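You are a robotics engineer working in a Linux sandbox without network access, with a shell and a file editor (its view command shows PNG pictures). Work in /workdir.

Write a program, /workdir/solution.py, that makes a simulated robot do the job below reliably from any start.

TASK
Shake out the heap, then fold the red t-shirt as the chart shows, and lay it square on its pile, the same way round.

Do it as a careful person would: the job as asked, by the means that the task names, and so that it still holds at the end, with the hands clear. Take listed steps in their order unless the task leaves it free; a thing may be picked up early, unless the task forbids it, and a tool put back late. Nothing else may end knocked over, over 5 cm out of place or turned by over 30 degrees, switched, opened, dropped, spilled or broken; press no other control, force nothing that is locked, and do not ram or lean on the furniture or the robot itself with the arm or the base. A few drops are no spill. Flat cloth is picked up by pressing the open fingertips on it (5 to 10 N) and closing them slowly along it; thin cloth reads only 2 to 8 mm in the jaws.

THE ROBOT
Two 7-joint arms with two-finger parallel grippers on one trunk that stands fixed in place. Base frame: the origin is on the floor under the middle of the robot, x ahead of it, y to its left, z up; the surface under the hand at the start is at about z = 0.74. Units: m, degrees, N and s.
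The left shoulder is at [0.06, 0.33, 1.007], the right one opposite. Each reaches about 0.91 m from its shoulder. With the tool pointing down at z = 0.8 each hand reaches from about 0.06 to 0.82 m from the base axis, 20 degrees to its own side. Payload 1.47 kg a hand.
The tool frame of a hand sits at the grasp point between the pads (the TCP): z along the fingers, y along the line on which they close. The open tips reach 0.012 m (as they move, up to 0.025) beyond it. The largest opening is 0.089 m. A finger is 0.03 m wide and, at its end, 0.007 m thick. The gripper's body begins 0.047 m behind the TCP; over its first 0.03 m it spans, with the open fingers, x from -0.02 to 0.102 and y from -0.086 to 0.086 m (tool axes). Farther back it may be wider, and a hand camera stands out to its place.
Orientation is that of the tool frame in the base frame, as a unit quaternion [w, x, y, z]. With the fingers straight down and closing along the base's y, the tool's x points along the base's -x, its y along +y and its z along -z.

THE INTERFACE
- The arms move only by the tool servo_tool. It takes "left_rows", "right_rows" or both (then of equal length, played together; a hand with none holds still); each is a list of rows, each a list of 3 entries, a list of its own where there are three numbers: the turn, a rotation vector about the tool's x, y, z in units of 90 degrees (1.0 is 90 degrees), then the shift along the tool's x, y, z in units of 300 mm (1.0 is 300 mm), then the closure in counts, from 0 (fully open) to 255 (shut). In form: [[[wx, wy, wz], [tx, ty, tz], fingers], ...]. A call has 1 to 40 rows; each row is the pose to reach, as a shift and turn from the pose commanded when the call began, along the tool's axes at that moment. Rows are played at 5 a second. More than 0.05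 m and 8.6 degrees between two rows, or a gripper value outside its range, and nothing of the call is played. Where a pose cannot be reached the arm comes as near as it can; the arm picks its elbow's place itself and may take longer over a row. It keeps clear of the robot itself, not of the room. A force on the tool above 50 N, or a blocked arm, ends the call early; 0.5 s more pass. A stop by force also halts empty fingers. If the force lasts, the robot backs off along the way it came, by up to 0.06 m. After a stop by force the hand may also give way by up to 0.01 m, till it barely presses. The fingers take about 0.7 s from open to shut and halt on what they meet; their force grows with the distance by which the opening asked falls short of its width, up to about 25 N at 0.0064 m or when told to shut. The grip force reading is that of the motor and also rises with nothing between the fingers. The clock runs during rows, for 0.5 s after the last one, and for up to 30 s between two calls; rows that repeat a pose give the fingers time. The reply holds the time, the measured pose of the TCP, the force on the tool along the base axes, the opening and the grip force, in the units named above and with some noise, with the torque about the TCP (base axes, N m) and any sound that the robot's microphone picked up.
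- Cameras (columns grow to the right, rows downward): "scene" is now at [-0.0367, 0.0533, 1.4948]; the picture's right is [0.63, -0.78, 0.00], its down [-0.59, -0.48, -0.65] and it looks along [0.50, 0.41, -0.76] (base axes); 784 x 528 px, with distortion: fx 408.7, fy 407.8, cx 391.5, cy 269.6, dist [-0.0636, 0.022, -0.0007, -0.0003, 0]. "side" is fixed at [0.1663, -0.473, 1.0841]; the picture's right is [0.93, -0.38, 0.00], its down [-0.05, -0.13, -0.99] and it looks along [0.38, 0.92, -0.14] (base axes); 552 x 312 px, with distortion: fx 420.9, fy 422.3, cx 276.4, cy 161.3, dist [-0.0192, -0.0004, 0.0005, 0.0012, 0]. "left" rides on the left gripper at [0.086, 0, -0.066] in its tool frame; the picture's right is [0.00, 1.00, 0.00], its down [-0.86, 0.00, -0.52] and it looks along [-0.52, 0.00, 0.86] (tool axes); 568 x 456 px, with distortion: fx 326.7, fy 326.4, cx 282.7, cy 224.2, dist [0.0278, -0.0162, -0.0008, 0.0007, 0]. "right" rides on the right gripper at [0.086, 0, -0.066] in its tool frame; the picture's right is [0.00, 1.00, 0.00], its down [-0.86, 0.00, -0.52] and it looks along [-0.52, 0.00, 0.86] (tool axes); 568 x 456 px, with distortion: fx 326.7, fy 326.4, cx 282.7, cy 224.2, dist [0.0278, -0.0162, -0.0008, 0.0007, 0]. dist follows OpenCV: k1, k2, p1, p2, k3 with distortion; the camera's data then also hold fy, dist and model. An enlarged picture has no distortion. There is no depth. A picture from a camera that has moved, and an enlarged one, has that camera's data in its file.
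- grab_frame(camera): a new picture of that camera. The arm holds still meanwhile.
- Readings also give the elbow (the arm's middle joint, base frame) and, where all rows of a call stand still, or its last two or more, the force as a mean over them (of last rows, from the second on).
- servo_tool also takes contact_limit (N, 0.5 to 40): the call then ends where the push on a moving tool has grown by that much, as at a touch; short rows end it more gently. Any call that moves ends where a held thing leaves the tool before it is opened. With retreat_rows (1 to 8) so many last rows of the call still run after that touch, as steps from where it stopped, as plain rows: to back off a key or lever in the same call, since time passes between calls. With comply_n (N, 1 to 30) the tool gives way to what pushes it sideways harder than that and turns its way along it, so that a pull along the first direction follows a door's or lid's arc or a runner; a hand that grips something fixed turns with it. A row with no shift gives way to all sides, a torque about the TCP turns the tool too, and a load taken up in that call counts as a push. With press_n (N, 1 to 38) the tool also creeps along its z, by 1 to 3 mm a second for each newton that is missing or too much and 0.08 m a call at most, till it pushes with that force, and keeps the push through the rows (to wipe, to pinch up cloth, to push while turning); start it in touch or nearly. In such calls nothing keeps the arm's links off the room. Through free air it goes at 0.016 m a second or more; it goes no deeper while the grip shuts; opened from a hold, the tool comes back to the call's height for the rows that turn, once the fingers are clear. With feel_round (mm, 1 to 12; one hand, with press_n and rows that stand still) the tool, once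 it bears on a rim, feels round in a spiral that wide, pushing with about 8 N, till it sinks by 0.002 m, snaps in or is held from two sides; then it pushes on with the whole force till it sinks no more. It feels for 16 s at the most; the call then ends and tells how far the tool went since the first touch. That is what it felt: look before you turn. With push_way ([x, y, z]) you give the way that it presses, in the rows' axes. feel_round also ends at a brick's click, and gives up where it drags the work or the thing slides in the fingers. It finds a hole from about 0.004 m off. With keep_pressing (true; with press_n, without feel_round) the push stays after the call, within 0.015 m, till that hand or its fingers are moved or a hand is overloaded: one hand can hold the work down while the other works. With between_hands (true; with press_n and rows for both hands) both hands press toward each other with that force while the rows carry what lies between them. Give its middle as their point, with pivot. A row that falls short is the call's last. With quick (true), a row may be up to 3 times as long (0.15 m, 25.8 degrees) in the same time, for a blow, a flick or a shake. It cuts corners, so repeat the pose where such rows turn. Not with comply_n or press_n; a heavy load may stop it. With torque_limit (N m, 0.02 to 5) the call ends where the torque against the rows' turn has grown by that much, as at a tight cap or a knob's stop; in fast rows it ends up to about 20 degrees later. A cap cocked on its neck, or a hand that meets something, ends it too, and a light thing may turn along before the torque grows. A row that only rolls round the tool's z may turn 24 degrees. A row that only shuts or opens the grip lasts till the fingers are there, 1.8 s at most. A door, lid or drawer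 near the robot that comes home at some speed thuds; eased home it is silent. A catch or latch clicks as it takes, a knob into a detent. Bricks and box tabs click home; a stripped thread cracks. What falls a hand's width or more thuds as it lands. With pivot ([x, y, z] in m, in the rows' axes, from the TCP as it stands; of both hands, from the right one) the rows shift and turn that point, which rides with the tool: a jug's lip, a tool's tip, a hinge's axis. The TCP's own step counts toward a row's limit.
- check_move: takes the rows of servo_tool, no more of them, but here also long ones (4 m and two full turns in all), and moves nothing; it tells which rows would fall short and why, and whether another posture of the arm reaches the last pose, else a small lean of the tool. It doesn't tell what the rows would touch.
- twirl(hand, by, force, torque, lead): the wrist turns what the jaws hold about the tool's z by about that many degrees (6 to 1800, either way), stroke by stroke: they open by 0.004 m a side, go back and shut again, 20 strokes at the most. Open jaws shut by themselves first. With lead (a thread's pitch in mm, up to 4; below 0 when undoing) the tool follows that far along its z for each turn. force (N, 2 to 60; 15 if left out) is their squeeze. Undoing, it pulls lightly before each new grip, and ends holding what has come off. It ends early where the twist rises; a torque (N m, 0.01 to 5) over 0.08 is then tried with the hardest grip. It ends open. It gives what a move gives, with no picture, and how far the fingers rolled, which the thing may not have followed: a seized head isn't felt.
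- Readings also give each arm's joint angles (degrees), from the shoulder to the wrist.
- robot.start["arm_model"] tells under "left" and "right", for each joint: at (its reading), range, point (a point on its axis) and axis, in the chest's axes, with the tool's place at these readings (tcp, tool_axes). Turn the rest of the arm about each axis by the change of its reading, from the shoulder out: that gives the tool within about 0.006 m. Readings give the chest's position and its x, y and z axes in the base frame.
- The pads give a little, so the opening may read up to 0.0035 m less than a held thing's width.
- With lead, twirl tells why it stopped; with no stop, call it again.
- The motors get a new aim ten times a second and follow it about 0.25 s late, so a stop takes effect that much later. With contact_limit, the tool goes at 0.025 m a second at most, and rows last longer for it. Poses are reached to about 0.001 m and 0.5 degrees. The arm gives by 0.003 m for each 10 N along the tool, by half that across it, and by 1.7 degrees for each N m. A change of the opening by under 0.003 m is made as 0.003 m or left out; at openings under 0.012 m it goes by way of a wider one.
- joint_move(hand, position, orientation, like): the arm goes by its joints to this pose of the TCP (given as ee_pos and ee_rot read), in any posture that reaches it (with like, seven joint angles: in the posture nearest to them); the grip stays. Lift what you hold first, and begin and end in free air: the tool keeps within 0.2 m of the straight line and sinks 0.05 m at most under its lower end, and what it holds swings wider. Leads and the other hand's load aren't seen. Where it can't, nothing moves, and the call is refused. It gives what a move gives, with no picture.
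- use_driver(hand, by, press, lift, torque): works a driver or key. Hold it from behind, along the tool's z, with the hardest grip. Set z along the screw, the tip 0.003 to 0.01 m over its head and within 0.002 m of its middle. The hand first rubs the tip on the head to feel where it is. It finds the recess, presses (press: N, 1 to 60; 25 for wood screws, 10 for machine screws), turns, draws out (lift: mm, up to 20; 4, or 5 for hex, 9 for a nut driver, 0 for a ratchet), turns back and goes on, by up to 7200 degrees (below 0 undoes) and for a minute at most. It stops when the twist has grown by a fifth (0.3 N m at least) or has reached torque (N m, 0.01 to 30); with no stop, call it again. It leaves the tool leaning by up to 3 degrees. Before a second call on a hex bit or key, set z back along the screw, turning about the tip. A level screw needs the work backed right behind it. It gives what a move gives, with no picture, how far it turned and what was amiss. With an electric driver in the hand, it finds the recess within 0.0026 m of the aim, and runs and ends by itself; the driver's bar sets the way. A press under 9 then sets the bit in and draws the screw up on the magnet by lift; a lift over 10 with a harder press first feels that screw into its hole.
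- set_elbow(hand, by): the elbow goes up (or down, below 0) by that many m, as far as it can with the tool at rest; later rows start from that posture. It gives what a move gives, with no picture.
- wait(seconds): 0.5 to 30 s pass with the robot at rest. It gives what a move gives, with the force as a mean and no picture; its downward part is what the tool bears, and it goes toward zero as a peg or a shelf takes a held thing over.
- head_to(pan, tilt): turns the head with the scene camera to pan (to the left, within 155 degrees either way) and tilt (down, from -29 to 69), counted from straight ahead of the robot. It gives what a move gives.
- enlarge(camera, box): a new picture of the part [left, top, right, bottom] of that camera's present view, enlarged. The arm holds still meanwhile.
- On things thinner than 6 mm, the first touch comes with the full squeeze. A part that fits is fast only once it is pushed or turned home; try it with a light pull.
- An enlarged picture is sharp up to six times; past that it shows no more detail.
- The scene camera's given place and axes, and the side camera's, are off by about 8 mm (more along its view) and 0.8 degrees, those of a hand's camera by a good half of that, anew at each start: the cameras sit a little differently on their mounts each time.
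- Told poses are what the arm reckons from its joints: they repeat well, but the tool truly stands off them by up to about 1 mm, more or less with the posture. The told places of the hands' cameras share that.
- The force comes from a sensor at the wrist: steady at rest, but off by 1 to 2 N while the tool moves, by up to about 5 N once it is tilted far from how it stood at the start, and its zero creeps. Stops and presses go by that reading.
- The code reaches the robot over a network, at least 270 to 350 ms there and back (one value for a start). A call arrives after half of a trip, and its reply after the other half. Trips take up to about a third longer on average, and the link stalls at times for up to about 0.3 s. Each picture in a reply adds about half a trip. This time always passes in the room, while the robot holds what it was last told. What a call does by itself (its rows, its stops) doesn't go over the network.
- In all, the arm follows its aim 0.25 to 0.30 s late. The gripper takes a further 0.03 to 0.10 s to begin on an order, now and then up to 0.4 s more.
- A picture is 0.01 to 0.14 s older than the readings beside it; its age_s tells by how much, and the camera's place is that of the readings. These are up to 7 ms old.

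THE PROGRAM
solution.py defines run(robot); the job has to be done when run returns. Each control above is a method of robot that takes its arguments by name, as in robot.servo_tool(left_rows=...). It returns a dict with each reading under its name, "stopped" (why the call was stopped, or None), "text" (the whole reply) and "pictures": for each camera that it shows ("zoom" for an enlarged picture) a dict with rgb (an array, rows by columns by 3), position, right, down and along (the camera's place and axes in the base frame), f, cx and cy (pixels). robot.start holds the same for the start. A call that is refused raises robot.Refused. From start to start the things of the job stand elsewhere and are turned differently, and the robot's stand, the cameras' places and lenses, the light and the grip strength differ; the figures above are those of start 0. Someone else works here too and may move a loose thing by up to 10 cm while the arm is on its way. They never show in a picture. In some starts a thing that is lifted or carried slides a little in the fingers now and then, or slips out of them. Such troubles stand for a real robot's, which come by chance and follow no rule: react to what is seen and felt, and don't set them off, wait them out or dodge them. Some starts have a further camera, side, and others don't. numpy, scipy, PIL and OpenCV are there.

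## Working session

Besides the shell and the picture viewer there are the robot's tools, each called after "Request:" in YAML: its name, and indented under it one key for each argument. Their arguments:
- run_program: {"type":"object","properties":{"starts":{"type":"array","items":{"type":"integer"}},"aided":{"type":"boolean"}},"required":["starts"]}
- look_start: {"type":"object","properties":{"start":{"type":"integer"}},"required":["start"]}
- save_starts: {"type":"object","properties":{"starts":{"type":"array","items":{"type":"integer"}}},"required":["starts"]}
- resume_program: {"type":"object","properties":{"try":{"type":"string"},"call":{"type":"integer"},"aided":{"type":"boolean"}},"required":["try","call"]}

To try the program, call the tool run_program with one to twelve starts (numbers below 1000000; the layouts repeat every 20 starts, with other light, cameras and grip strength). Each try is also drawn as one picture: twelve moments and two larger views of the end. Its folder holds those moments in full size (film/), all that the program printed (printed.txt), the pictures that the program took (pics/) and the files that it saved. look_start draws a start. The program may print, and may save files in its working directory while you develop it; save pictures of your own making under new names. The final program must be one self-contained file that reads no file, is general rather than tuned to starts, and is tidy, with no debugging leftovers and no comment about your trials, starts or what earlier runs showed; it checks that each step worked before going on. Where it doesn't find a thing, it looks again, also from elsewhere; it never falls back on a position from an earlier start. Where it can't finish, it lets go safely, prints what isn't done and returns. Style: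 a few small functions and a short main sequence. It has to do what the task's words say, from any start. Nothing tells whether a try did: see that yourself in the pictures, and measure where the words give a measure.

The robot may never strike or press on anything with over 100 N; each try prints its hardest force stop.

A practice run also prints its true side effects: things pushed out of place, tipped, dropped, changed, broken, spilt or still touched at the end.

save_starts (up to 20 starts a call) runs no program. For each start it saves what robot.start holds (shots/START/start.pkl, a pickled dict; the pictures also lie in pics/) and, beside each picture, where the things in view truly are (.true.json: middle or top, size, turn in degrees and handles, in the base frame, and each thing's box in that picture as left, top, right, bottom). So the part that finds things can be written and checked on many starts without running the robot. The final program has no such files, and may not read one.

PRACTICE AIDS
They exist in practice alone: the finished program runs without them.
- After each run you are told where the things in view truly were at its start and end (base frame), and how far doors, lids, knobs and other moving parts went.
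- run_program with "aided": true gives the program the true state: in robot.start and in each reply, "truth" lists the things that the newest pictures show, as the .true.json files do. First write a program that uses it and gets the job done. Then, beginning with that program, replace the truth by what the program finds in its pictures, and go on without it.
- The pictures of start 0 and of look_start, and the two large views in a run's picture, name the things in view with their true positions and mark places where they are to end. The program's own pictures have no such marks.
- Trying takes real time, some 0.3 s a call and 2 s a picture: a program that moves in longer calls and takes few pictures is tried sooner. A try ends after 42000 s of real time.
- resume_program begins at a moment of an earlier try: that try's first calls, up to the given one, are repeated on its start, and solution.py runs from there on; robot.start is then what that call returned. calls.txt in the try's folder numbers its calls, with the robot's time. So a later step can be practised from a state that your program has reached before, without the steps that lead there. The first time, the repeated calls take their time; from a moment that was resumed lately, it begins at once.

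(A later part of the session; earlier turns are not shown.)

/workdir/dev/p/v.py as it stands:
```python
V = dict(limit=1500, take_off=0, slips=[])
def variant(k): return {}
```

View /workdir/dev/m1.png

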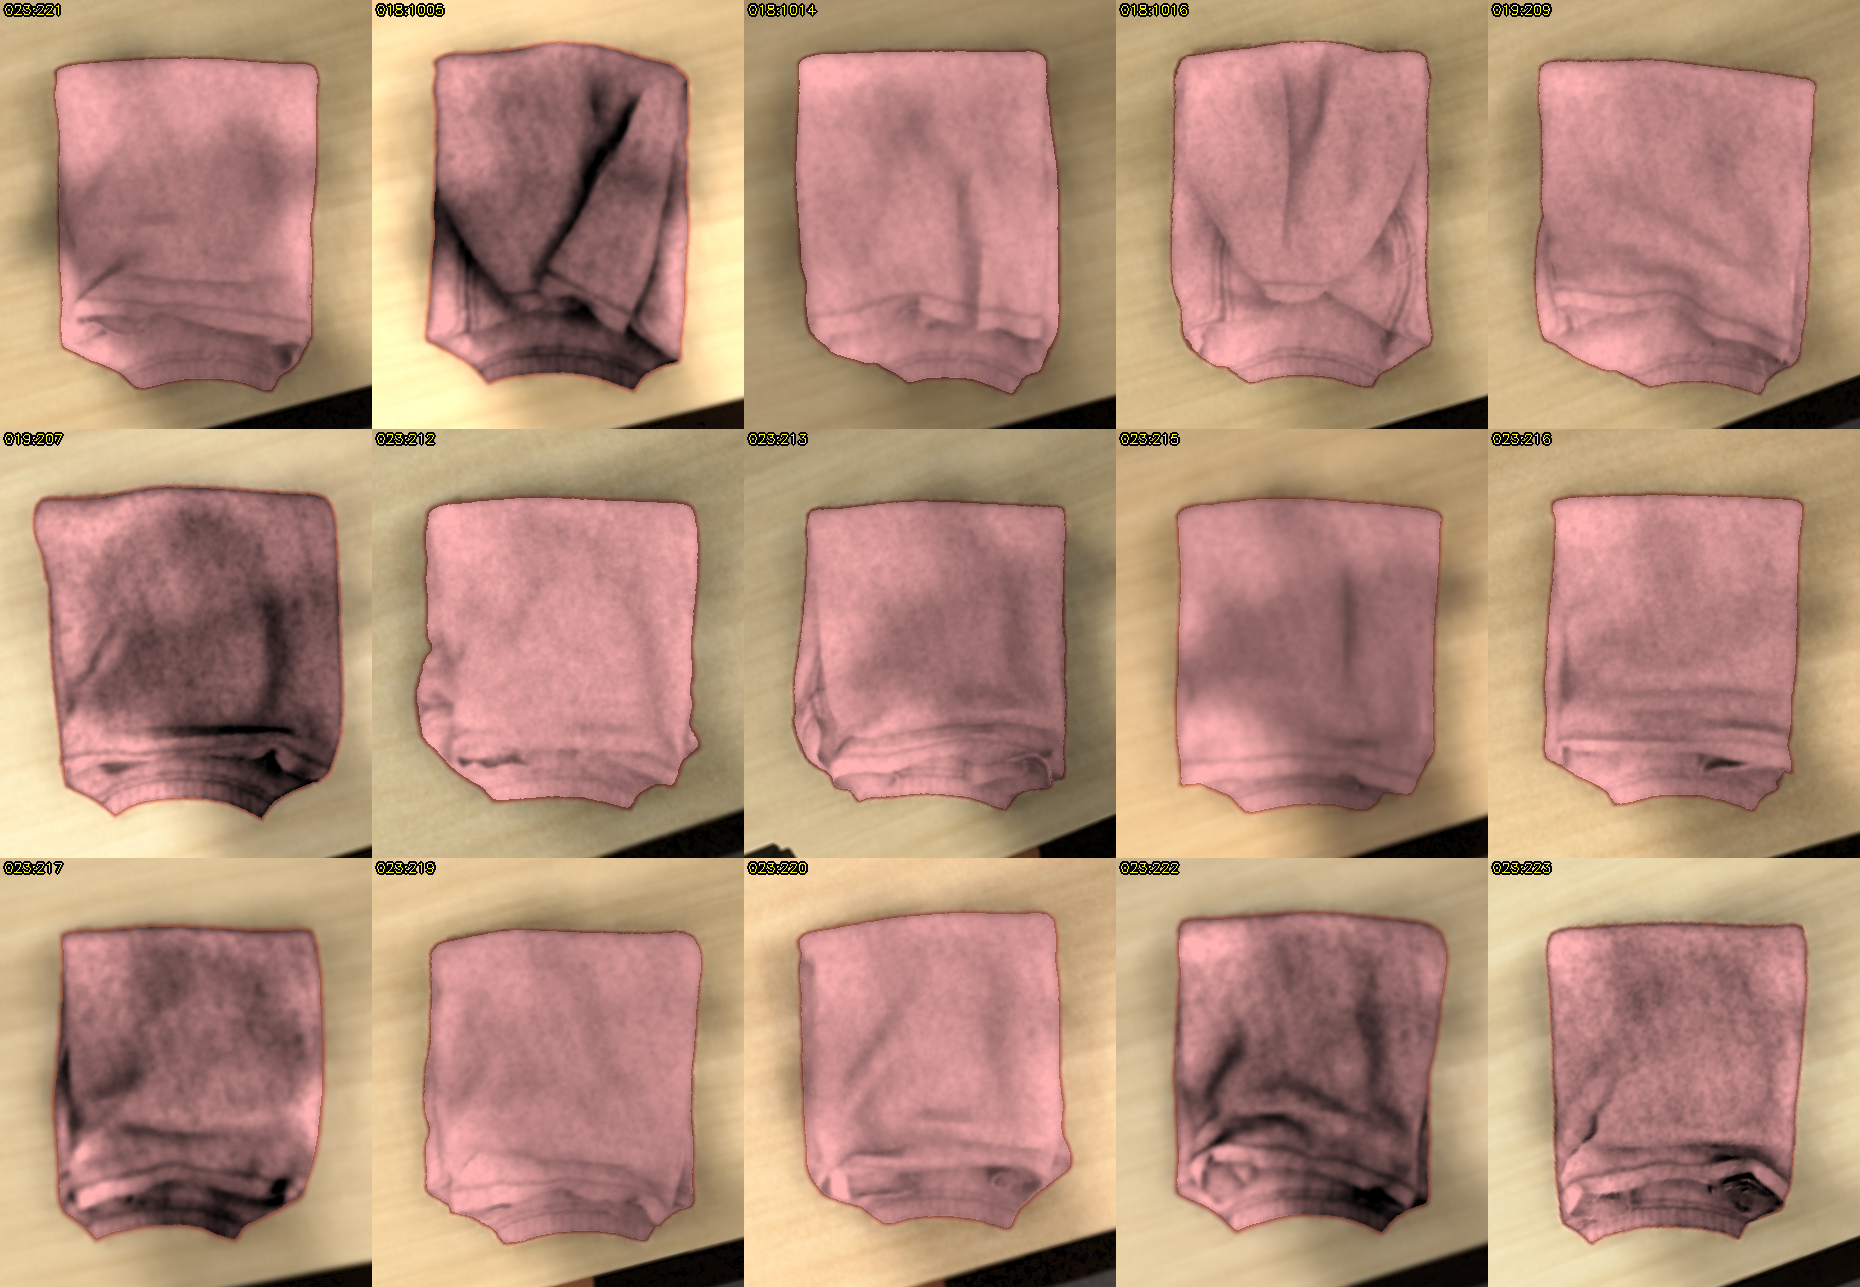

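View /workdir/dev/m2.png

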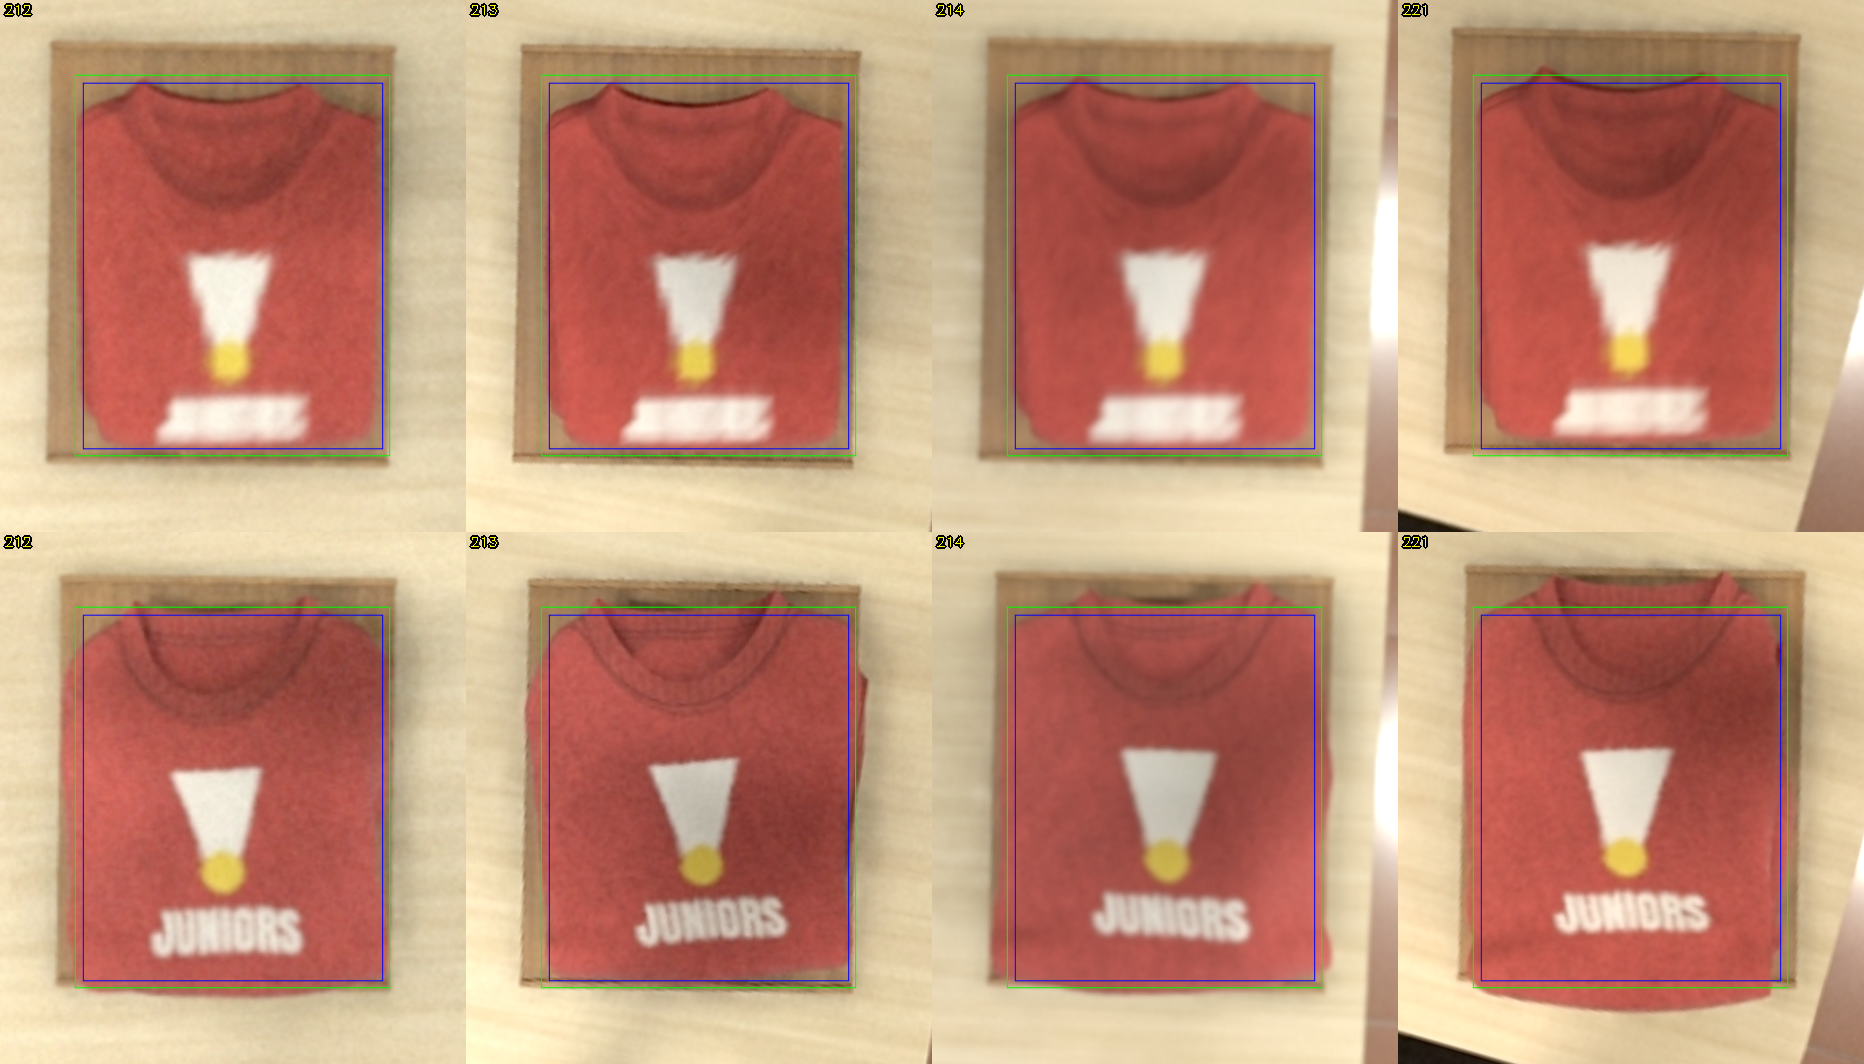

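```bash
cd /workdir; cat dev/old/p4/v.py dev/old/p4b/v.py | cut -c1-260; sed -n 350,365p dev/old/p4/c_job.py; cat dev/p/z_dev.py | cut -c1-260; cat dev/mock.py | cut -c1-220 | head -90; cat dev/kin.py | cut -c1-200 | head -60
```

```text
V = dict(limit=250, drag=0.01, line=0.082, width=0.18, cuff_at=0.118, shift=0.0, corner_first=0, strip_drop=(0.036, 0.018, 0.02), ahead=0.0, sweep=0.035, slips=[])
def variant(k):
    return {
     0: dict(),
     1: dict(corner_first=1, strip_drop=(0.036, 0.016, 0.0)),
     2: dict(shift=-0.008, drag=0.045),
     5: dict(cuff_at=0.105, strip_drop=(0.036, 0.016, 0.0), sweep=0.025),
     7: dict(corner_first=1, drag=0.045, cuff_at=0.13),
     9: dict(slips=[('shake_by_ends', 3, ['left']), 'stop']),
     11: dict(slips=[('lay_by_hem', 2, ['right']), 'stop']),
     14: dict(limit=320, slips=[('turn', 1, ['right'])]),
     3: dict(),
     4: dict(corner_first=1, drag=0.045, strip_drop=(0.036, 0.016, 0.0)),
     13: dict(shift=-0.008, strip_drop=(0.036, 0.022, 0.012)),
     6: dict(cuff_at=0.13, drag=0.045, sweep=0.025),
    }.get(k, {})
V = dict(limit=250, drag=0.01, line=0.082, width=0.18, cuff_at=0.118, shift=0.0, corner_first=0, strip_drop=(0.036, 0.018, 0.02), ahead=0.0, sweep=0.035, slips=[])
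def variant(k):
    return {
     0: dict(),
     1: dict(corner_first=1, strip_drop=(0.036, 0.016, 0.0)),
     2: dict(shift=-0.008, drag=0.045),
     5: dict(cuff_at=0.105, strip_drop=(0.036, 0.016, 0.0), sweep=0.025),
     7: dict(corner_first=1, drag=0.045, cuff_at=0.13),
     9: dict(slips=[('shake_by_ends', 3, ['left']), 'stop']),
     11: dict(slips=[('lay_by_hem', 2, ['right']), 'stop']),
     14: dict(limit=320, slips=[('turn', 1, ['right'])]),
     3: dict(),
     4: dict(corner_first=1, drag=0.045, strip_drop=(0.036, 0.016, 0.0)),
     13: dict(shift=-0.008, strip_drop=(0.036, 0.022, 0.012)),
     6: dict(cuff_at=0.13, drag=0.045, sweep=0.025),
    }.get(k, {})
    spots = [Spot(frame.world(edge_from(mask, frame, (0.0, out), 0)), frame.angle + 180) for out in (left - 0.022, right + 0.022)]
    log('spots', [frame.own(s.xy) for s in spots])  # DEV
    return Hold(arms, dict(zip(HANDS, spots)), pinch)


def fold_hem(arms, frame, mask):
    collar = frame.own(PLAN[mask])[:, 0].min()
    hold = hold_far_edge(arms, mask, frame, STRIP_PINCH)
    at, height, sweep = V['strip_drop']
    goal = frame.world((collar + at + STRIP_PINCH.depth, frame.own(hold.middle())[1]))
    hold.splay = 22.0
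    fold_over(hold, goal, 0.14, height, -sweep * unit(frame.angle), 2 * frame.angle + 180 - hold.line)


def turn_onto_pile(arms, pile, frame, mask):
    """Lifts the packet by its fold, lets the collar touch down at the pile's far edge and lays it toward the robot."""

import time as _time
LOG = open('log.txt', 'w'); T0 = _time.time()
np.set_printoptions(precision=3, suppress=True, linewidth=220)
STEP = ['', 0]
def log(*a):
    print(*a, file=LOG); LOG.flush()
    if str(a[0]).startswith('STEP'): STEP[:] = [' '.join(map(str, a[:2])), 0]
TRUTH = {}
def truth_of(r):
    t = next((t for t in r.get('truth', []) if t['name'] == 'red t-shirt'), None)
    if t: TRUTH.update(t); log('      truth', t['own_corners'], 'neck', t['neck'], 'open', t['lies_open'], 'top', t['top_z'], 'centre', t['centre'], 'corners', t.get('corners'))
    p = sorted([(t['centre'], t['yaw']) for t in r.get('truth', []) if t['name'].startswith(('folded', 'shirt board'))], key=lambda q: -q[0][2])
    if p and p != TRUTH.get('pile'): TRUTH['pile'] = p; log('      truth pile', p)
def note(arms, path, call, astray):
    s = arms.state
    log(f"  t{s['time']} r{_time.time()-T0:.0f} n{len(path)}", {k: v for k, v in call.items() if 'rows' not in k} or '', *[f"|{h[0]} {arms.measured(h).tip} e{norm(arms.measured(h).tip-arms.at[h].tip)*1000:.0f} F{s[h+'_ft_force']} o{s[h+'_opening']} q{[round(q)
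    if s['stopped']: log('    STOP', s['stopped'][:160])
    elif astray: log('    ASTRAY', s['text'][:700].replace('\n', ' / '))
LAYOUT = [[0.443,0.434,0.465,0.06],[0.443,0.434,0.392,0.055],[0.443,0.434,0.457,0.074],[0.437,0.416,0.352,0.03],[0.437,0.416,0.466,0.052],[0.443,0.434,0.455,0.039],[0.437,0.416,0.403,0.077],[0.443,0.434,0.456,0.071],[0.437,0.416,0.482,0.077],[0.443,0.434,0.391
def layout(pile): return int(np.argmin(np.linalg.norm(np.array(LAYOUT)[:, 2:] - (TRUTH['pile'][0][0][:2] if TRUTH.get('pile') else [9, 9]), axis=1))) if TRUTH.get('pile') else -1
def peek(arms, camera):
    if camera in arms.robot.start['pictures']: truth_of(arms.robot.grab_frame(camera=camera))
def test_slip(hold, legs, speed):
    STEP[1] += 1
    if V['slips'] and V['slips'][0][0] in STEP[0] and V['slips'][0][1] == STEP[1]:
        arms = hold.arms; hands = V['slips'].pop(0)[2]; log('TEST SLIP', hands); k = (len(legs) + 1) // 2
        arms.move(*legs[:k], speed=speed); legs = legs[k:] or [{h: arms.at[h] for h in hands}]
        arms.move({**{h: shifted(arms.at[h], 0, 0.05) for h in hands}, 'rows': 2}, {'rows': 3}, {**{h: shifted(arms.at[h], 0, 0.0) for h in hands}, 'rows': 2})
    return legs
def tangle(arms, eyes):
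    at = PLAN[eyes.shirt()].mean(0) + V.pop('tangle'); log('STEP tangle')
    Hold(arms, {'left': Spot(at, 90.0)}, Pinch(0.05, 0.025, 0.025, 0)); trail_out(arms, 'left')
"""Stand-in robot + cloth + cameras for development."""
import sys, os, pickle, json, runpy, time, numpy as np, cv2
sys.path.insert(0,'/workdir/dev')
from kin import *
from cloth import *
from scipy.spatial.transform import Slerp
H=('left','right')
GS=[0,80,130,170,210,255]
ext=lambda g:float(np.interp(g,GS,[0.0122,0.0208,0.0237,0.0249,0.0253,0.0245])); opn=lambda g:float(np.interp(g,GS,[0.089,0.061,0.0435,0.0296,0.0155,0]))
g_of=lambda o:float(np.interp(-o,[-0.089,-0.061,-0.0435,-0.0296,-0.0155,0],GS))
def rz(a): return Rot.from_euler('z',a,degrees=True).as_matrix()
def texture():
    t=np.zeros((2,450,480,3),np.uint8); t[:]=(178,52,46); px=lambda p:np.int32(np.round(np.array(p)*[1000,-1000]+[240,10]))
    for k in (0,1):
        cv2.line(t[k],px((-.15,-.407)),px((.15,-.407)),(150,40,38),2); cv2.ellipse(t[k],px((0,0)),(62,55 if k==0 else 30),0,0,180,(150,40,38),2)
    cv2.fillPoly(t[0],[px([(-.023,-.085),(.023,-.085),(.01,-.137),(-.01,-.137)])],(225,210,195)); cv2.circle(t[0],px((0,-.147)),11,(205,165,50),-1)
    cv2.putText(t[0],'JUNIORS',px((-.042,-.192)),0,0.66,(220,195,180),3); return t
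TEX=texture()
BOXT=i32([[0,1,3],[0,3,2],[4,5,7],[4,7,6],[0,1,5],[0,5,4],[2,3,7],[2,7,6],[0,2,6],[0,6,4],[1,3,7],[1,7,5]]); BOXV=np.array([[x,y,z] for z in(-1,1) for y in(-1,1) for x in(-1,1)],float)
def heap(c,seed):
    rng=np.random.default_rng(seed); X=c.P*[1,1,c.h*0.55]+[0,0.17,0.003]; like=seed<100
    if seed>=200:
        if seed%2: X=X*[-1,1,-1]+[0,0,0.006]
        return (X+[0,0.04,0])@rz(-105).T+[0.02,0.05,0]
    if seed%2 and not like: X=X*[-1,1,-1]+[0,0,0.006]
    c.set(X+ORG); c.boxes([]); go=lambda n:[c.advance() for _ in range(n)]
    if like:
        ks=[np.linalg.norm(c.P[:,:2]-[k*0.2,-0.146+rng.uniform(-.02,.02)],axis=1)<0.016 for k in(-1,1)]
        for v,n in (((-0.01,0,0.3),120),((0,0,0),40),((-0.005,0.02,-0.3),112)):
            for k,m in zip((-1,1),ks): c.w[m]=0; c.kv[m,:3]=np.array(v)*[k,1,1]
            go(n)
    else:
        k=np.linalg.norm(c.P[:,:2]-[rng.uniform(-.1,.1),rng.uniform(-.3,-.1)],axis=1)<0.012; c.w[k]=0
        for v,n in ((0.3,110),(-0.25,100)): c.kv[k,2]=v; go(n)
    c.w[:]=1; c.kv[:]=0; go(100)
    X=c.X-ORG; X[:,:2]-=X[:,:2].mean(0); return X@rz(120).T
class Refused(Exception): pass
class Mock:
    Refused=Refused
    def __init__(s,i,seed=0,turn=None,state=None,slip=0,**kw):
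        s.rng=np.random.default_rng(i*100+seed); s.start=pickle.load(open(f'/workdir/shots/{i%20}/start.pkl','rb')); s.pics0=s.start['pictures']; s.slip=slip
        s.things=json.load(open(f'/workdir/shots/{i%20}/pics/000_scene.true.json'))['things']
        s.pile=[t for t in s.things if t['name'].startswith(('folded','shirt board'))]
        s.c=Cloth(**{**dict(bend=0.012),**kw}); s.t=0; s.n=0; s.head=s.start['head pan, tilt']; s.head0=list(s.head); s.film=[]; s.maxf=0; s.calm=0; s.busy=0
        if state is None:
            f=f'/workdir/dev/heap{seed}.npy'
            if not os.path.exists(f): np.save(f,heap(s.c,seed))
            if turn is None: turn=0
            state=np.load(f)@rz(turn).T+[0.44,0.43,0.74]
        s.c.set(state)
        s.q={h:np.array(s.start[h+'_joint angles']) for h in H}; s.cmd={h:fk(h,s.q[h]) for h in H}; s.cur={h:[np.r_[s.cmd[h][0],s.cmd[h][1].ravel()]]*2 for h in H}
        s.g={h:0. for h in H}; s.gc={h:0. for h in H}; s.held={h:None for h in H}; s.under={h:None for h in H}; s.gmax={h:255 for h in H}; s.fb={}
        s.cerr={k:(s.rng.normal(0,0.0025,3),Rot.from_rotvec(s.rng.normal(0,0.0045,3)).as_matrix()) for k in('left','right','scene','side')}
        s.pb=[(np.array(t['centre'])*[1,1,0]+[0,0,np.mean(t['foot_top_z'])],rz(t['yaw']),np.r_[t['size'][:2],np.ptp(t['foot_top_z'])]/2,np.zeros(3),0.6,True) for t in s.pile]
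        s.start.update(s.reply()); s.start['pictures']={k:s.render(k) for k in s.pics0}
    def pose(s,h):
        a=s.cur[h][1]; U,_,V=np.linalg.svd(a[3:].reshape(3,3)); return a[:3].copy(),U@V
    def fingers(s,h):
        p,R=s.pose(h); o=opn(s.g[h]); L=ext(s.g[h])
        return [(p+R@[0,k*(o/2+0.0035),L-0.025],R,np.array([0.014,0.0035,0.025])) for k in(-1,1)]
    def ground(s,p):
        z=0.74
        for o,R,hs,*_ in s.pb:
            if np.all(np.abs((p-o)@R)[:2]<hs[:2]): z=max(z,o[2]+hs[2])
        return z
    def low(s,h):
        pts=np.concatenate([o+(BOXV[4:]*hs)@R.T for o,R,hs in s.fingers(h)]); return min(p[2]-s.ground(p) for p in pts)
    def layers(s,ids):
        if not len(ids): return 0
        from scipy.sparse.csgraph import connected_components
        P=s.c.P[ids]*[1,1,0.1]; return connected_components(np.linalg.norm(P[:,None]-P,axis=2)<0.02)[0]
    def tick(s,aim):
        c=s.c; dt=0.01; s.t+=dt; X=None; bs=list(s.pb); c.kv[:]=0; near=False; c.lift=None
        for h in H:
            a,b=s.cur[h]; a=a+(np.r_[aim[h][0],aim[h][1].ravel()]-a)*0.1; b=b+(a-b)*0.1; s.cur[h]=[a,b]
            if X is None: X=c.X
            if s.held[h] is None and np.abs(X-b[:3]).max(1).min()>0.09:
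                s.g[h]+=np.clip(s.gc[h]-s.g[h],-3.6,3.6); s.fb[h]=None
                if b[2]<0.83: s.maxf=max(s.maxf,-s.low(h)*3300)
                continue
            near=True; p,R=s.pose(h); g0=s.g[h]; s.g[h]=min(g0+np.clip(s.gc[h]-g0,-3.6,3.6),s.gmax[h]); g=s.g[h]; fb=s.fingers(h); old=s.fb.get(h) or fb; s.fb[h]=fb
            if p[2]<0.83: s.maxf=max(s.maxf,-s.low(h)*3300)
            L=(X-p)@R; o=opn(g); e=ext(g)
            if g>g0 and s.held[h] is None:
                if s.under[h] is None:
                    s.under[h]=[]
                    for k in(-1,1):
                        m=(np.abs(L[:,0])<0.019)&(np.abs(L[:,1]*k-o/2-0.0035)<0.0075)&(L[:,2]>e-0.004)&(L[:,2]<e+0.03); ids=np.nonzero(m)[0]
                        tipz=(p+R@[0,k*(o/2+0.0035),e])[2]
                        ids=ids[X[ids,2]>tipz-0.012] if len(ids) and X[ids,2].max()>tipz-0.0035 else ids[:0]
import numpy as np, pickle
from scipy.spatial.transform import Rotation as Rot
from scipy.optimize import least_squares
S=pickle.load(open('/workdir/shots/0/start.pkl','rb')); AM=S['arm_model']; CH=np.array([0,0,1.007])
def rod(a,t):
    K=np.array([[0,-a[2],a[1]],[a[2],0,-a[0]],[-a[1],a[0],0]]); return np.eye(3)+np.sin(t)*K+(1-np.cos(t))*K@K
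def fk(h,q,full=False):
    m=AM[h]; R=np.eye(3); t=np.zeros(3); pts=[];axs=[]
    for i in range(7):
        a=np.array(m['axis'][i]); a/=np.linalg.norm(a); p=np.array(m['point'][i])
        pts.append(R@p+t+CH); axs.append(R@a)
        Ri=rod(a,np.radians(q[i]-m['at'][i])); t=R@(p-Ri@p)+t; R=R@Ri
    P=R@np.array(m['tcp'])+t+CH; RR=R@np.array(m['tool_axes']).T
    return (P,RR,np.array(pts),np.array(axs)) if full else (P,RR)
def ik(h,p,R,q0=None,it=80):
    m=AM[h]; q=np.array(m['at'] if q0 is None else q0,float); rg=np.array(m['range'])
    for _ in range(it):
        P,RR,pts,axs=fk(h,q,True)
        e=np.r_[p-P,0.3*Rot.from_matrix(R@RR.T).as_rotvec()]
        if np.linalg.norm(e)<2e-4: break
        J=np.r_[np.cross(axs,P-pts).T,0.3*axs.T]
        Jp=J.T@np.linalg.inv(J@J.T+1e-3*np.eye(6)); dq=Jp@e+(np.eye(7)-Jp@J)@(-0.1*np.radians(q)*np.array([0,0,1,0,1,0,0]))*(_<it/2); dq*=min(1,0.3/np.abs(dq).max())
        q=np.clip(q+np.degrees(dq),rg[:,0],rg[:,1])
    return q,np.linalg.norm(e)
```

```bash
cd /workdir; for s in 73 203 208 210; do echo == $s; awk '/STEP hem fold/{f=1} f{print} /STEP packet/{if(f) exit}' runs/022_start$s/log.txt | cut -c1-330; done
```

```text
== 73
STEP hem fold 0.897
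   widths 1 [72, 83, 91, 92, 92, 90, 88, 86, 83, 75, 79, 82, 85, 50] ends -0.004 0.426
   widths -1 [80, 85, 88, 89, 92, 92, 92, 88, 83, 79, 70, 64, 56, 45] ends -0.004 0.426
  t246.3 r5677 n11 {'quick': True} |l [0.606 0.35  0.759] e3 F[-0.3, -0.1, -0.2] o0.0299 q[1, 28, 0, 113, -12, 38, -7]
  t247.6 r5713 n2  |l [0.608 0.352 0.745] e1 F[-0.3, -0.3, -0.1] o0.0299 q[1, 30, -1, 113, -12, 36, -6]
  t248.8 r5755 n2  |l [0.608 0.352 0.744] e1 F[-0.4, -0.5, 0.9] o0.0299 q[1, 30, -1, 113, -12, 36, -6]
  t250.1 r5798 n2  |l [0.608 0.352 0.743] e3 F[-2.0, -0.2, 4.6] o0.0299 q[1, 30, -1, 113, -13, 36, -6]
  t251.7 r5862 n4  |l [0.613 0.365 0.745] e4 F[-1.3, -1.3, 6.0] o0.0041 q[0, 30, -1, 112, -12, 36, -8]
  t253.2 r5920 n3  |l [0.6   0.328 0.747] e0 F[-0.2, 0.2, 0.7] o0.0036 q[-4, 29, 5, 112, -4, 39, -14]
  t256.2 r5996 n9  |l [0.593 0.306 0.875] e0 F[-0.3, 0.2, -0.4] o0.0296 q[-3, 16, 6, 108, -2, 56, -12]
  t258.5 r6002 n6 {'quick': True} |l [0.43  0.462 1.255] e2 F[0.1, 0.7, -1.9] o0.0887 q[-13, -28, -8, 101, 5, 82, -21] |r [ 0.4  -0.22  1.07] e0 F[-0.1, -0.2, -0.6] o0.0887 q[6, -24, 10, 121, 4, 83, -6]
PIC
      truth [[0.641, 0.36, 0.758], [0.624, 0.341, 0.765], [0.372, 0.504, 0.76], [0.345, 0.517, 0.745]] neck [0.25, 0.512, 0.743] open 0.48 top 0.774 centre [0.441, 0.445, 0.749] corners [[0.234, 0.44, 0.757], [0.619, 0.306, 0.746], [0.667, 0.431, 0.747], [0.307, 0.575, 0.75]]
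folded Frame(origin=array([0.447, 0.439]), angle=np.float64(-22.3983082488308)) size [0.414 0.175] out [0.01  0.004] fill 0.936
folded Frame(origin=array([0.447, 0.439]), angle=np.float64(-22.3983082488308)) size [0.414 0.175] out [0.01  0.004] fill 0.936
STEP hem fold 0.86
   widths 1 [72, 82, 90, 92, 91, 90, 87, 86, 83, 76, 76, 76, 76, 75] ends -0.005 0.427
   widths -1 [83, 87, 88, 89, 91, 91, 90, 86, 83, 80, 73, 67, 63, 55] ends -0.005 0.427
  t262.4 r6027 n12 {'quick': True} |l [0.654 0.41  0.764] e1 F[-0.3, -0.5, 1.1] o0.036 q[-11, 53, 2, 66, 4, 77, 57] |r [0.61  0.325 0.765] e4 F[-0.1, 0.0, -0.1] o0.036 q[35, 75, 26, 53, -6, 14, -21]
  t263.7 r6049 n2  |l [0.655 0.41  0.75 ] e0 F[0.0, -0.2, 1.1] o0.036 q[-11, 54, 2, 66, 4, 76, 56] |r [0.613 0.326 0.753] e0 F[-0.2, 0.0, -0.2] o0.036 q[36, 77, 26, 51, -6, 13, -20]
  t264.9 r6087 n2  |l [0.655 0.41  0.748] e0 F[-0.7, -0.4, 1.7] o0.036 q[-11, 54, 2, 66, 4, 76, 56] |r [0.613 0.326 0.753] e2 F[-0.9, -0.7, 2.2] o0.036 q[36, 77, 26, 51, -6, 13, -20]
  t266.2 r6118 n2  |l [0.656 0.41  0.747] e2 F[-1.1, -0.8, 4.9] o0.036 q[-11, 54, 2, 66, 4, 76, 56] |r [0.614 0.326 0.753] e4 F[-1.5, -1.2, 3.7] o0.0364 q[36, 77, 26, 51, -6, 13, -20]
  t268.4 r6182 n4  |l [0.639 0.417 0.747] e0 F[0.0, -0.4, 1.9] o0.0053 q[-12, 51, 2, 73, 4, 73, 55] |r [0.599 0.335 0.753] e4 F[0.8, -0.5, 3.3] o0.0048 q[37, 76, 25, 54, -6, 11, -19]
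  t272.5 r6310 n16  |l [0.32  0.549 0.762] e1 F[0.1, -0.4, 1.8] o0.0048 q[-38, 11, -9, 136, 14, 54, 20] |r [0.292 0.463 0.766] e3 F[0.4, 0.1, 0.4] o0.0044 q[67, 68, 11, 54, -8, 28, 13]
  t275.3 r6389 n9  |l [0.305 0.57  0.873] e1 F[-0.1, 0.2, 0.9] o0.0296 q[-39, -1, -12, 129, 8, 73, 22] |r [0.27  0.452 0.875] e1 F[0.0, -0.3, -0.1] o0.0299 q[64, 54, 16, 60, -5, 38, 13]
STEP packet
== 203
STEP hem fold 0.858
   widths 1 [82, 82, 87, 90, 92, 93, 93, 93, 90, 84, 80, 75, 85, 0] ends -0.005 0.425
   widths -1 [73, 77, 80, 95, 103, 88, 89, 89, 87, 84, 80, 78, 73, 69] ends -0.005 0.425
  t221.5 r5069 n12 {'quick': True} |l [0.669 0.403 0.764] e0 F[0.2, -0.1, -0.3] o0.0363 q[-15, 54, 9, 66, 1, 75, 66] |r [0.646 0.292 0.767] e1 F[0.4, 0.5, 0.1] o0.036 q[31, 75, 28, 52, 1, 16, -29]
  t222.9 r5111 n2  |l [0.669 0.403 0.75 ] e0 F[-0.2, -0.2, -0.2] o0.0363 q[-15, 54, 9, 67, 1, 73, 66] |r [0.647 0.291 0.754] e1 F[0.6, 0.3, 0.6] o0.0363 q[30, 77, 30, 52, 1, 14, -31]
  t224.2 r5145 n2  |l [0.669 0.403 0.747] e0 F[-0.1, -0.2, 0.9] o0.0363 q[-15, 54, 9, 67, 1, 72, 66] |r [0.647 0.291 0.754] e2 F[0.0, 0.1, 2.8] o0.036 q[30, 77, 30, 52, 1, 14, -31]
  t225.5 r5192 n2  |l [0.669 0.403 0.747] e2 F[-0.7, -0.5, 3.2] o0.036 q[-15, 54, 9, 67, 1, 72, 66] |r [0.648 0.291 0.754] e4 F[-0.5, -0.4, 4.3] o0.036 q[30, 77, 30, 52, 1, 14, -31]
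  t227.2 r5259 n4  |l [0.652 0.408 0.746] e1 F[0.1, -0.4, 1.8] o0.0028 q[-16, 51, 8, 74, 1, 69, 65] |r [0.632 0.3   0.754] e2 F[1.1, 0.4, 3.7] o0.0059 q[31, 76, 29, 55, 1, 12, -29]
  t231.7 r5441 n17  |l [0.33  0.492 0.761] e1 F[-0.1, 0.0, 0.5] o0.0025 q[-42, 6, 4, 143, 14, 50, 17] |r [0.295 0.387 0.763] e1 F[0.4, 0.9, 1.7] o0.0037 q[67, 54, 6, 75, -5, 30, 31]
  t234.6 r5557 n9  |l [0.315 0.51  0.872] e1 F[0.3, -0.1, -0.1] o0.0301 q[-44, -8, 0, 137, 11, 71, 18] |r [0.272 0.381 0.876] e0 F[0.2, 0.7, 0.5] o0.0304 q[64, 42, 10, 76, -1, 41, 30]
STEP packet
== 208
STEP hem fold 0.888
   widths 1 [77, 89, 92, 92, 89, 83, 84, 69, 67, 68, 69, 69, 78, 76] ends -0.005 0.428
   widths -1 [91, 91, 90, 88, 88, 84, 83, 84, 83, 77, 72, 69, 65, 61] ends -0.005 0.428
  t214.6 r5353 n11 {'quick': True} |l [0.628 0.321 0.758] e3 F[-0.6, -0.4, -0.1] o0.03 q[4, 32, 0, 106, -12, 41, -1]
  t215.9 r5373 n2  |l [0.627 0.318 0.745] e0 F[-0.1, -0.8, 0.7] o0.03 q[4, 33, 0, 107, -12, 39, -1]
  t217.2 r5412 n2  |l [0.627 0.318 0.744] e1 F[-0.5, -0.7, 0.6] o0.03 q[4, 33, 0, 107, -12, 39, 0]
  t218.4 r5454 n2  |l [0.627 0.318 0.743] e2 F[-1.7, -0.1, 4.0] o0.03 q[4, 33, 0, 107, -12, 39, 0]
  t220.1 r5516 n4  |l [0.631 0.332 0.744] e3 F[-0.5, -1.4, 3.9] o0.0036 q[2, 34, 0, 106, -12, 40, -2]
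  t221.7 r5583 n3  |l [0.621 0.297 0.748] e1 F[-0.3, -0.3, 0.9] o0.0036 q[-1, 33, 5, 106, -5, 41, -7]
  t225.6 r5661 n9  |l [0.616 0.275 0.875] e0 F[-0.5, -0.4, 0.1] o0.0295 q[0, 21, 6, 102, -3, 58, -6]
  t228.6 r5670 n7 {'quick': True} |l [0.43  0.461 1.255] e2 F[-0.4, -1.2, 0.3] o0.0888 q[-11, -28, -9, 101, 4, 83, -20] |r [ 0.4  -0.22  1.07] e0 F[0.7, 0.1, 0.0] o0.0888 q[3, -24, 12, 121, 4, 83, -7]
PIC
      truth [[0.665, 0.356, 0.757], [0.649, 0.316, 0.763], [0.396, 0.452, 0.759], [0.398, 0.441, 0.747]] neck [0.252, 0.457, 0.742] open 0.49 top 0.775 centre [0.455, 0.412, 0.749] corners [[0.228, 0.407, 0.742], [0.646, 0.275, 0.744], [0.689, 0.416, 0.752], [0.297, 0.536, 0.749]]
folded Frame(origin=array([0.463, 0.414]), angle=np.float64(-15.927672049538556)) size [0.422 0.175] out [0.007 0.006] fill 0.934
folded Frame(origin=array([0.463, 0.414]), angle=np.float64(-15.927672049538556)) size [0.422 0.175] out [0.007 0.006] fill 0.934
STEP hem fold 0.86
   widths 1 [79, 88, 92, 92, 90, 86, 84, 72, 69, 69, 67, 66, 63, 62] ends -0.005 0.43
   widths -1 [92, 92, 90, 88, 85, 83, 81, 84, 84, 82, 81, 83, 85, 85] ends -0.005 0.43
  t232.7 r5693 n12 {'quick': True} |l [0.674 0.395 0.763] e1 F[-0.3, -0.4, 0.5] o0.0355 q[-10, 56, 1, 61, 7, 78, 63] |r [0.642 0.299 0.766] e2 F[-0.7, -0.1, 0.2] o0.0355 q[31, 75, 28, 53, -4, 14, -24]
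  t233.9 r5715 n2  |l [0.675 0.396 0.75 ] e1 F[0.3, 0.0, 1.1] o0.0355 q[-10, 58, 1, 60, 6, 78, 63] |r [0.643 0.299 0.755] e1 F[-0.6, -0.6, 0.0] o0.0355 q[31, 78, 29, 51, -4, 14, -26]
  t235.2 r5747 n2  |l [0.675 0.396 0.748] e1 F[-0.1, 0.3, 0.9] o0.0355 q[-10, 58, 1, 60, 6, 78, 63] |r [0.644 0.299 0.753] e2 F[-0.7, -0.3, 2.9] o0.0355 q[31, 78, 29, 50, -4, 14, -26]
  t236.5 r5780 n2  |l [0.676 0.396 0.747] e3 F[-1.2, -0.2, 3.4] o0.0353 q[-10, 58, 1, 60, 6, 78, 63] |r [0.644 0.299 0.753] e4 F[-0.6, -0.3, 3.9] o0.0355 q[31, 78, 29, 50, -4, 14, -26]
  t238.2 r5840 n4  |l [0.658 0.401 0.748] e1 F[-0.3, -0.2, 1.8] o0.0043 q[-10, 54, 1, 68, 7, 74, 62] |r [0.629 0.308 0.753] e3 F[0.1, -0.6, 3.3] o0.0053 q[32, 76, 28, 54, -4, 12, -25]
  t242.4 r6005 n16  |l [0.321 0.496 0.763] e2 F[-0.5, -1.0, 1.1] o0.0031 q[-33, 5, -8, 144, 17, 51, 24] |r [0.297 0.4   0.764] e2 F[0.1, -0.3, 1.2] o0.0036 q[65, 57, 9, 70, -10, 32, 20]
  t245.4 r6116 n9  |l [0.305 0.515 0.874] e2 F[-0.1, -0.9, 0.1] o0.03 q[-35, -10, -10, 138, 10, 71, 28] |r [0.275 0.392 0.875] e3 F[0.9, -0.4, 0.3] o0.03 q[62, 45, 14, 72, -6, 43, 19]
STEP packet
== 210
STEP hem fold 0.876
   widths 1 [86, 94, 95, 89, 87, 87, 87, 86, 85, 84, 82, 79, 72, 73] ends -0.009 0.432
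   widths -1 [91, 91, 91, 89, 88, 89, 88, 86, 82, 78, 73, 66, 61, 55] ends -0.009 0.432
  t206.5 r4724 n11 {'quick': True} |l [0.605 0.324 0.757] e3 F[0.1, 0.2, 0.3] o0.03 q[-1, 28, 4, 112, -16, 39, -2]
  t207.7 r4743 n2  |l [0.607 0.323 0.746] e1 F[-0.1, 0.1, 0.2] o0.03 q[-1, 30, 4, 112, -16, 38, -2]
  t208.9 r4783 n2  |l [0.607 0.323 0.743] e1 F[0.2, 0.4, 0.9] o0.03 q[-1, 30, 4, 112, -17, 37, -2]
  t210.2 r4825 n2  |l [0.607 0.324 0.743] e3 F[-1.8, 0.5, 4.2] o0.03 q[-1, 30, 4, 112, -17, 37, -2]
  t211.8 r4890 n4  |l [0.612 0.336 0.744] e4 F[-0.4, -1.2, 4.5] o0.004 q[-2, 31, 4, 111, -16, 37, -4]
  t213.2 r4943 n3  |l [0.604 0.314 0.748] e1 F[0.1, 0.2, 0.8] o0.0036 q[-8, 30, 10, 111, -7, 40, -11]
  t216.3 r5006 n9  |l [0.597 0.292 0.876] e1 F[0.0, 0.3, -0.2] o0.0296 q[-7, 17, 12, 107, -4, 57, -11]
  t218.3 r5010 n6 {'quick': True} |l [0.431 0.46  1.255] e1 F[-0.3, 0.4, 0.5] o0.0883 q[-18, -27, -5, 101, 7, 83, -22] |r [ 0.4  -0.22  1.07] e1 F[-0.1, -0.1, 0.0] o0.0887 q[1, -24, 13, 121, 6, 83, -8]
PIC
      truth [[0.655, 0.42, 0.744], [0.641, 0.368, 0.756], [0.347, 0.506, 0.778], [0.321, 0.461, 0.749]] neck [0.238, 0.48, 0.744] open 0.5 top 0.782 centre [0.432, 0.436, 0.749] corners [[0.231, 0.406, 0.753], [0.626, 0.29, 0.742], [0.671, 0.438, 0.753], [0.299, 0.563, 0.752]]
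folded Frame(origin=array([0.445, 0.429]), angle=np.float64(-16.909805371459864)) size [0.425 0.178] out [0.009 0.007] fill 0.968
folded Frame(origin=array([0.445, 0.429]), angle=np.float64(-16.909805371459864)) size [0.425 0.178] out [0.009 0.007] fill 0.968
STEP hem fold 0.862
   widths 1 [90, 95, 95, 89, 87, 88, 88, 87, 87, 85, 84, 82, 75, 75] ends -0.009 0.43
   widths -1 [92, 92, 91, 88, 88, 88, 89, 89, 87, 86, 83, 80, 79, 77] ends -0.009 0.43
  t222.2 r5034 n12 {'quick': True} |l [0.658 0.421 0.764] e1 F[0.3, 0.1, 0.4] o0.0359 q[-14, 53, 5, 67, 3, 76, 61] |r [0.626 0.316 0.768] e1 F[0.0, -0.1, -0.2] o0.0355 q[32, 76, 29, 52, -6, 14, -24]
  t223.4 r5063 n2  |l [0.659 0.422 0.75 ] e1 F[0.3, 0.1, 0.3] o0.0359 q[-14, 55, 5, 66, 3, 75, 61] |r [0.624 0.317 0.755] e1 F[0.5, -0.1, -0.5] o0.0355 q[32, 78, 30, 51, -6, 13, -25]
  t224.7 r5097 n2  |l [0.659 0.422 0.748] e1 F[0.1, 0.1, 0.7] o0.0359 q[-14, 55, 5, 66, 3, 75, 61] |r [0.625 0.317 0.754] e3 F[-0.5, -0.9, 2.5] o0.0355 q[33, 78, 30, 51, -6, 13, -25]
  t225.9 r5130 n2  |l [0.66  0.422 0.748] e3 F[-0.8, -0.1, 3.3] o0.0359 q[-14, 55, 5, 66, 3, 75, 61] |r [0.625 0.317 0.754] e4 F[0.0, -0.5, 3.8] o0.0355 q[33, 78, 30, 51, -6, 13, -25]
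  t227.6 r5195 n4  |l [0.642 0.427 0.747] e1 F[0.8, -0.3, 1.6] o0.004 q[-15, 51, 4, 73, 3, 72, 60] |r [0.612 0.325 0.754] e3 F[0.9, -0.9, 2.5] o0.0044 q[34, 77, 29, 54, -6, 11, -23]
  t231.9 r5372 n16  |l [0.306 0.529 0.764] e2 F[-0.1, -0.5, 0.9] o0.0029 q[-41, 7, -5, 141, 13, 53, 19] |r [0.275 0.426 0.763] e2 F[-0.1, -0.3, 0.2] o0.004 q[66, 64, 12, 57, -7, 40, 20]
  t234.6 r5467 n9  |l [0.29  0.547 0.874] e2 F[0.2, -0.2, 0.4] o0.0296 q[-42, -7, -8, 135, 8, 72, 22] |r [0.256 0.419 0.876] e2 F[0.3, 0.2, -0.4] o0.03 q[64, 54, 16, 56, -4, 53, 20]
STEP packet
```

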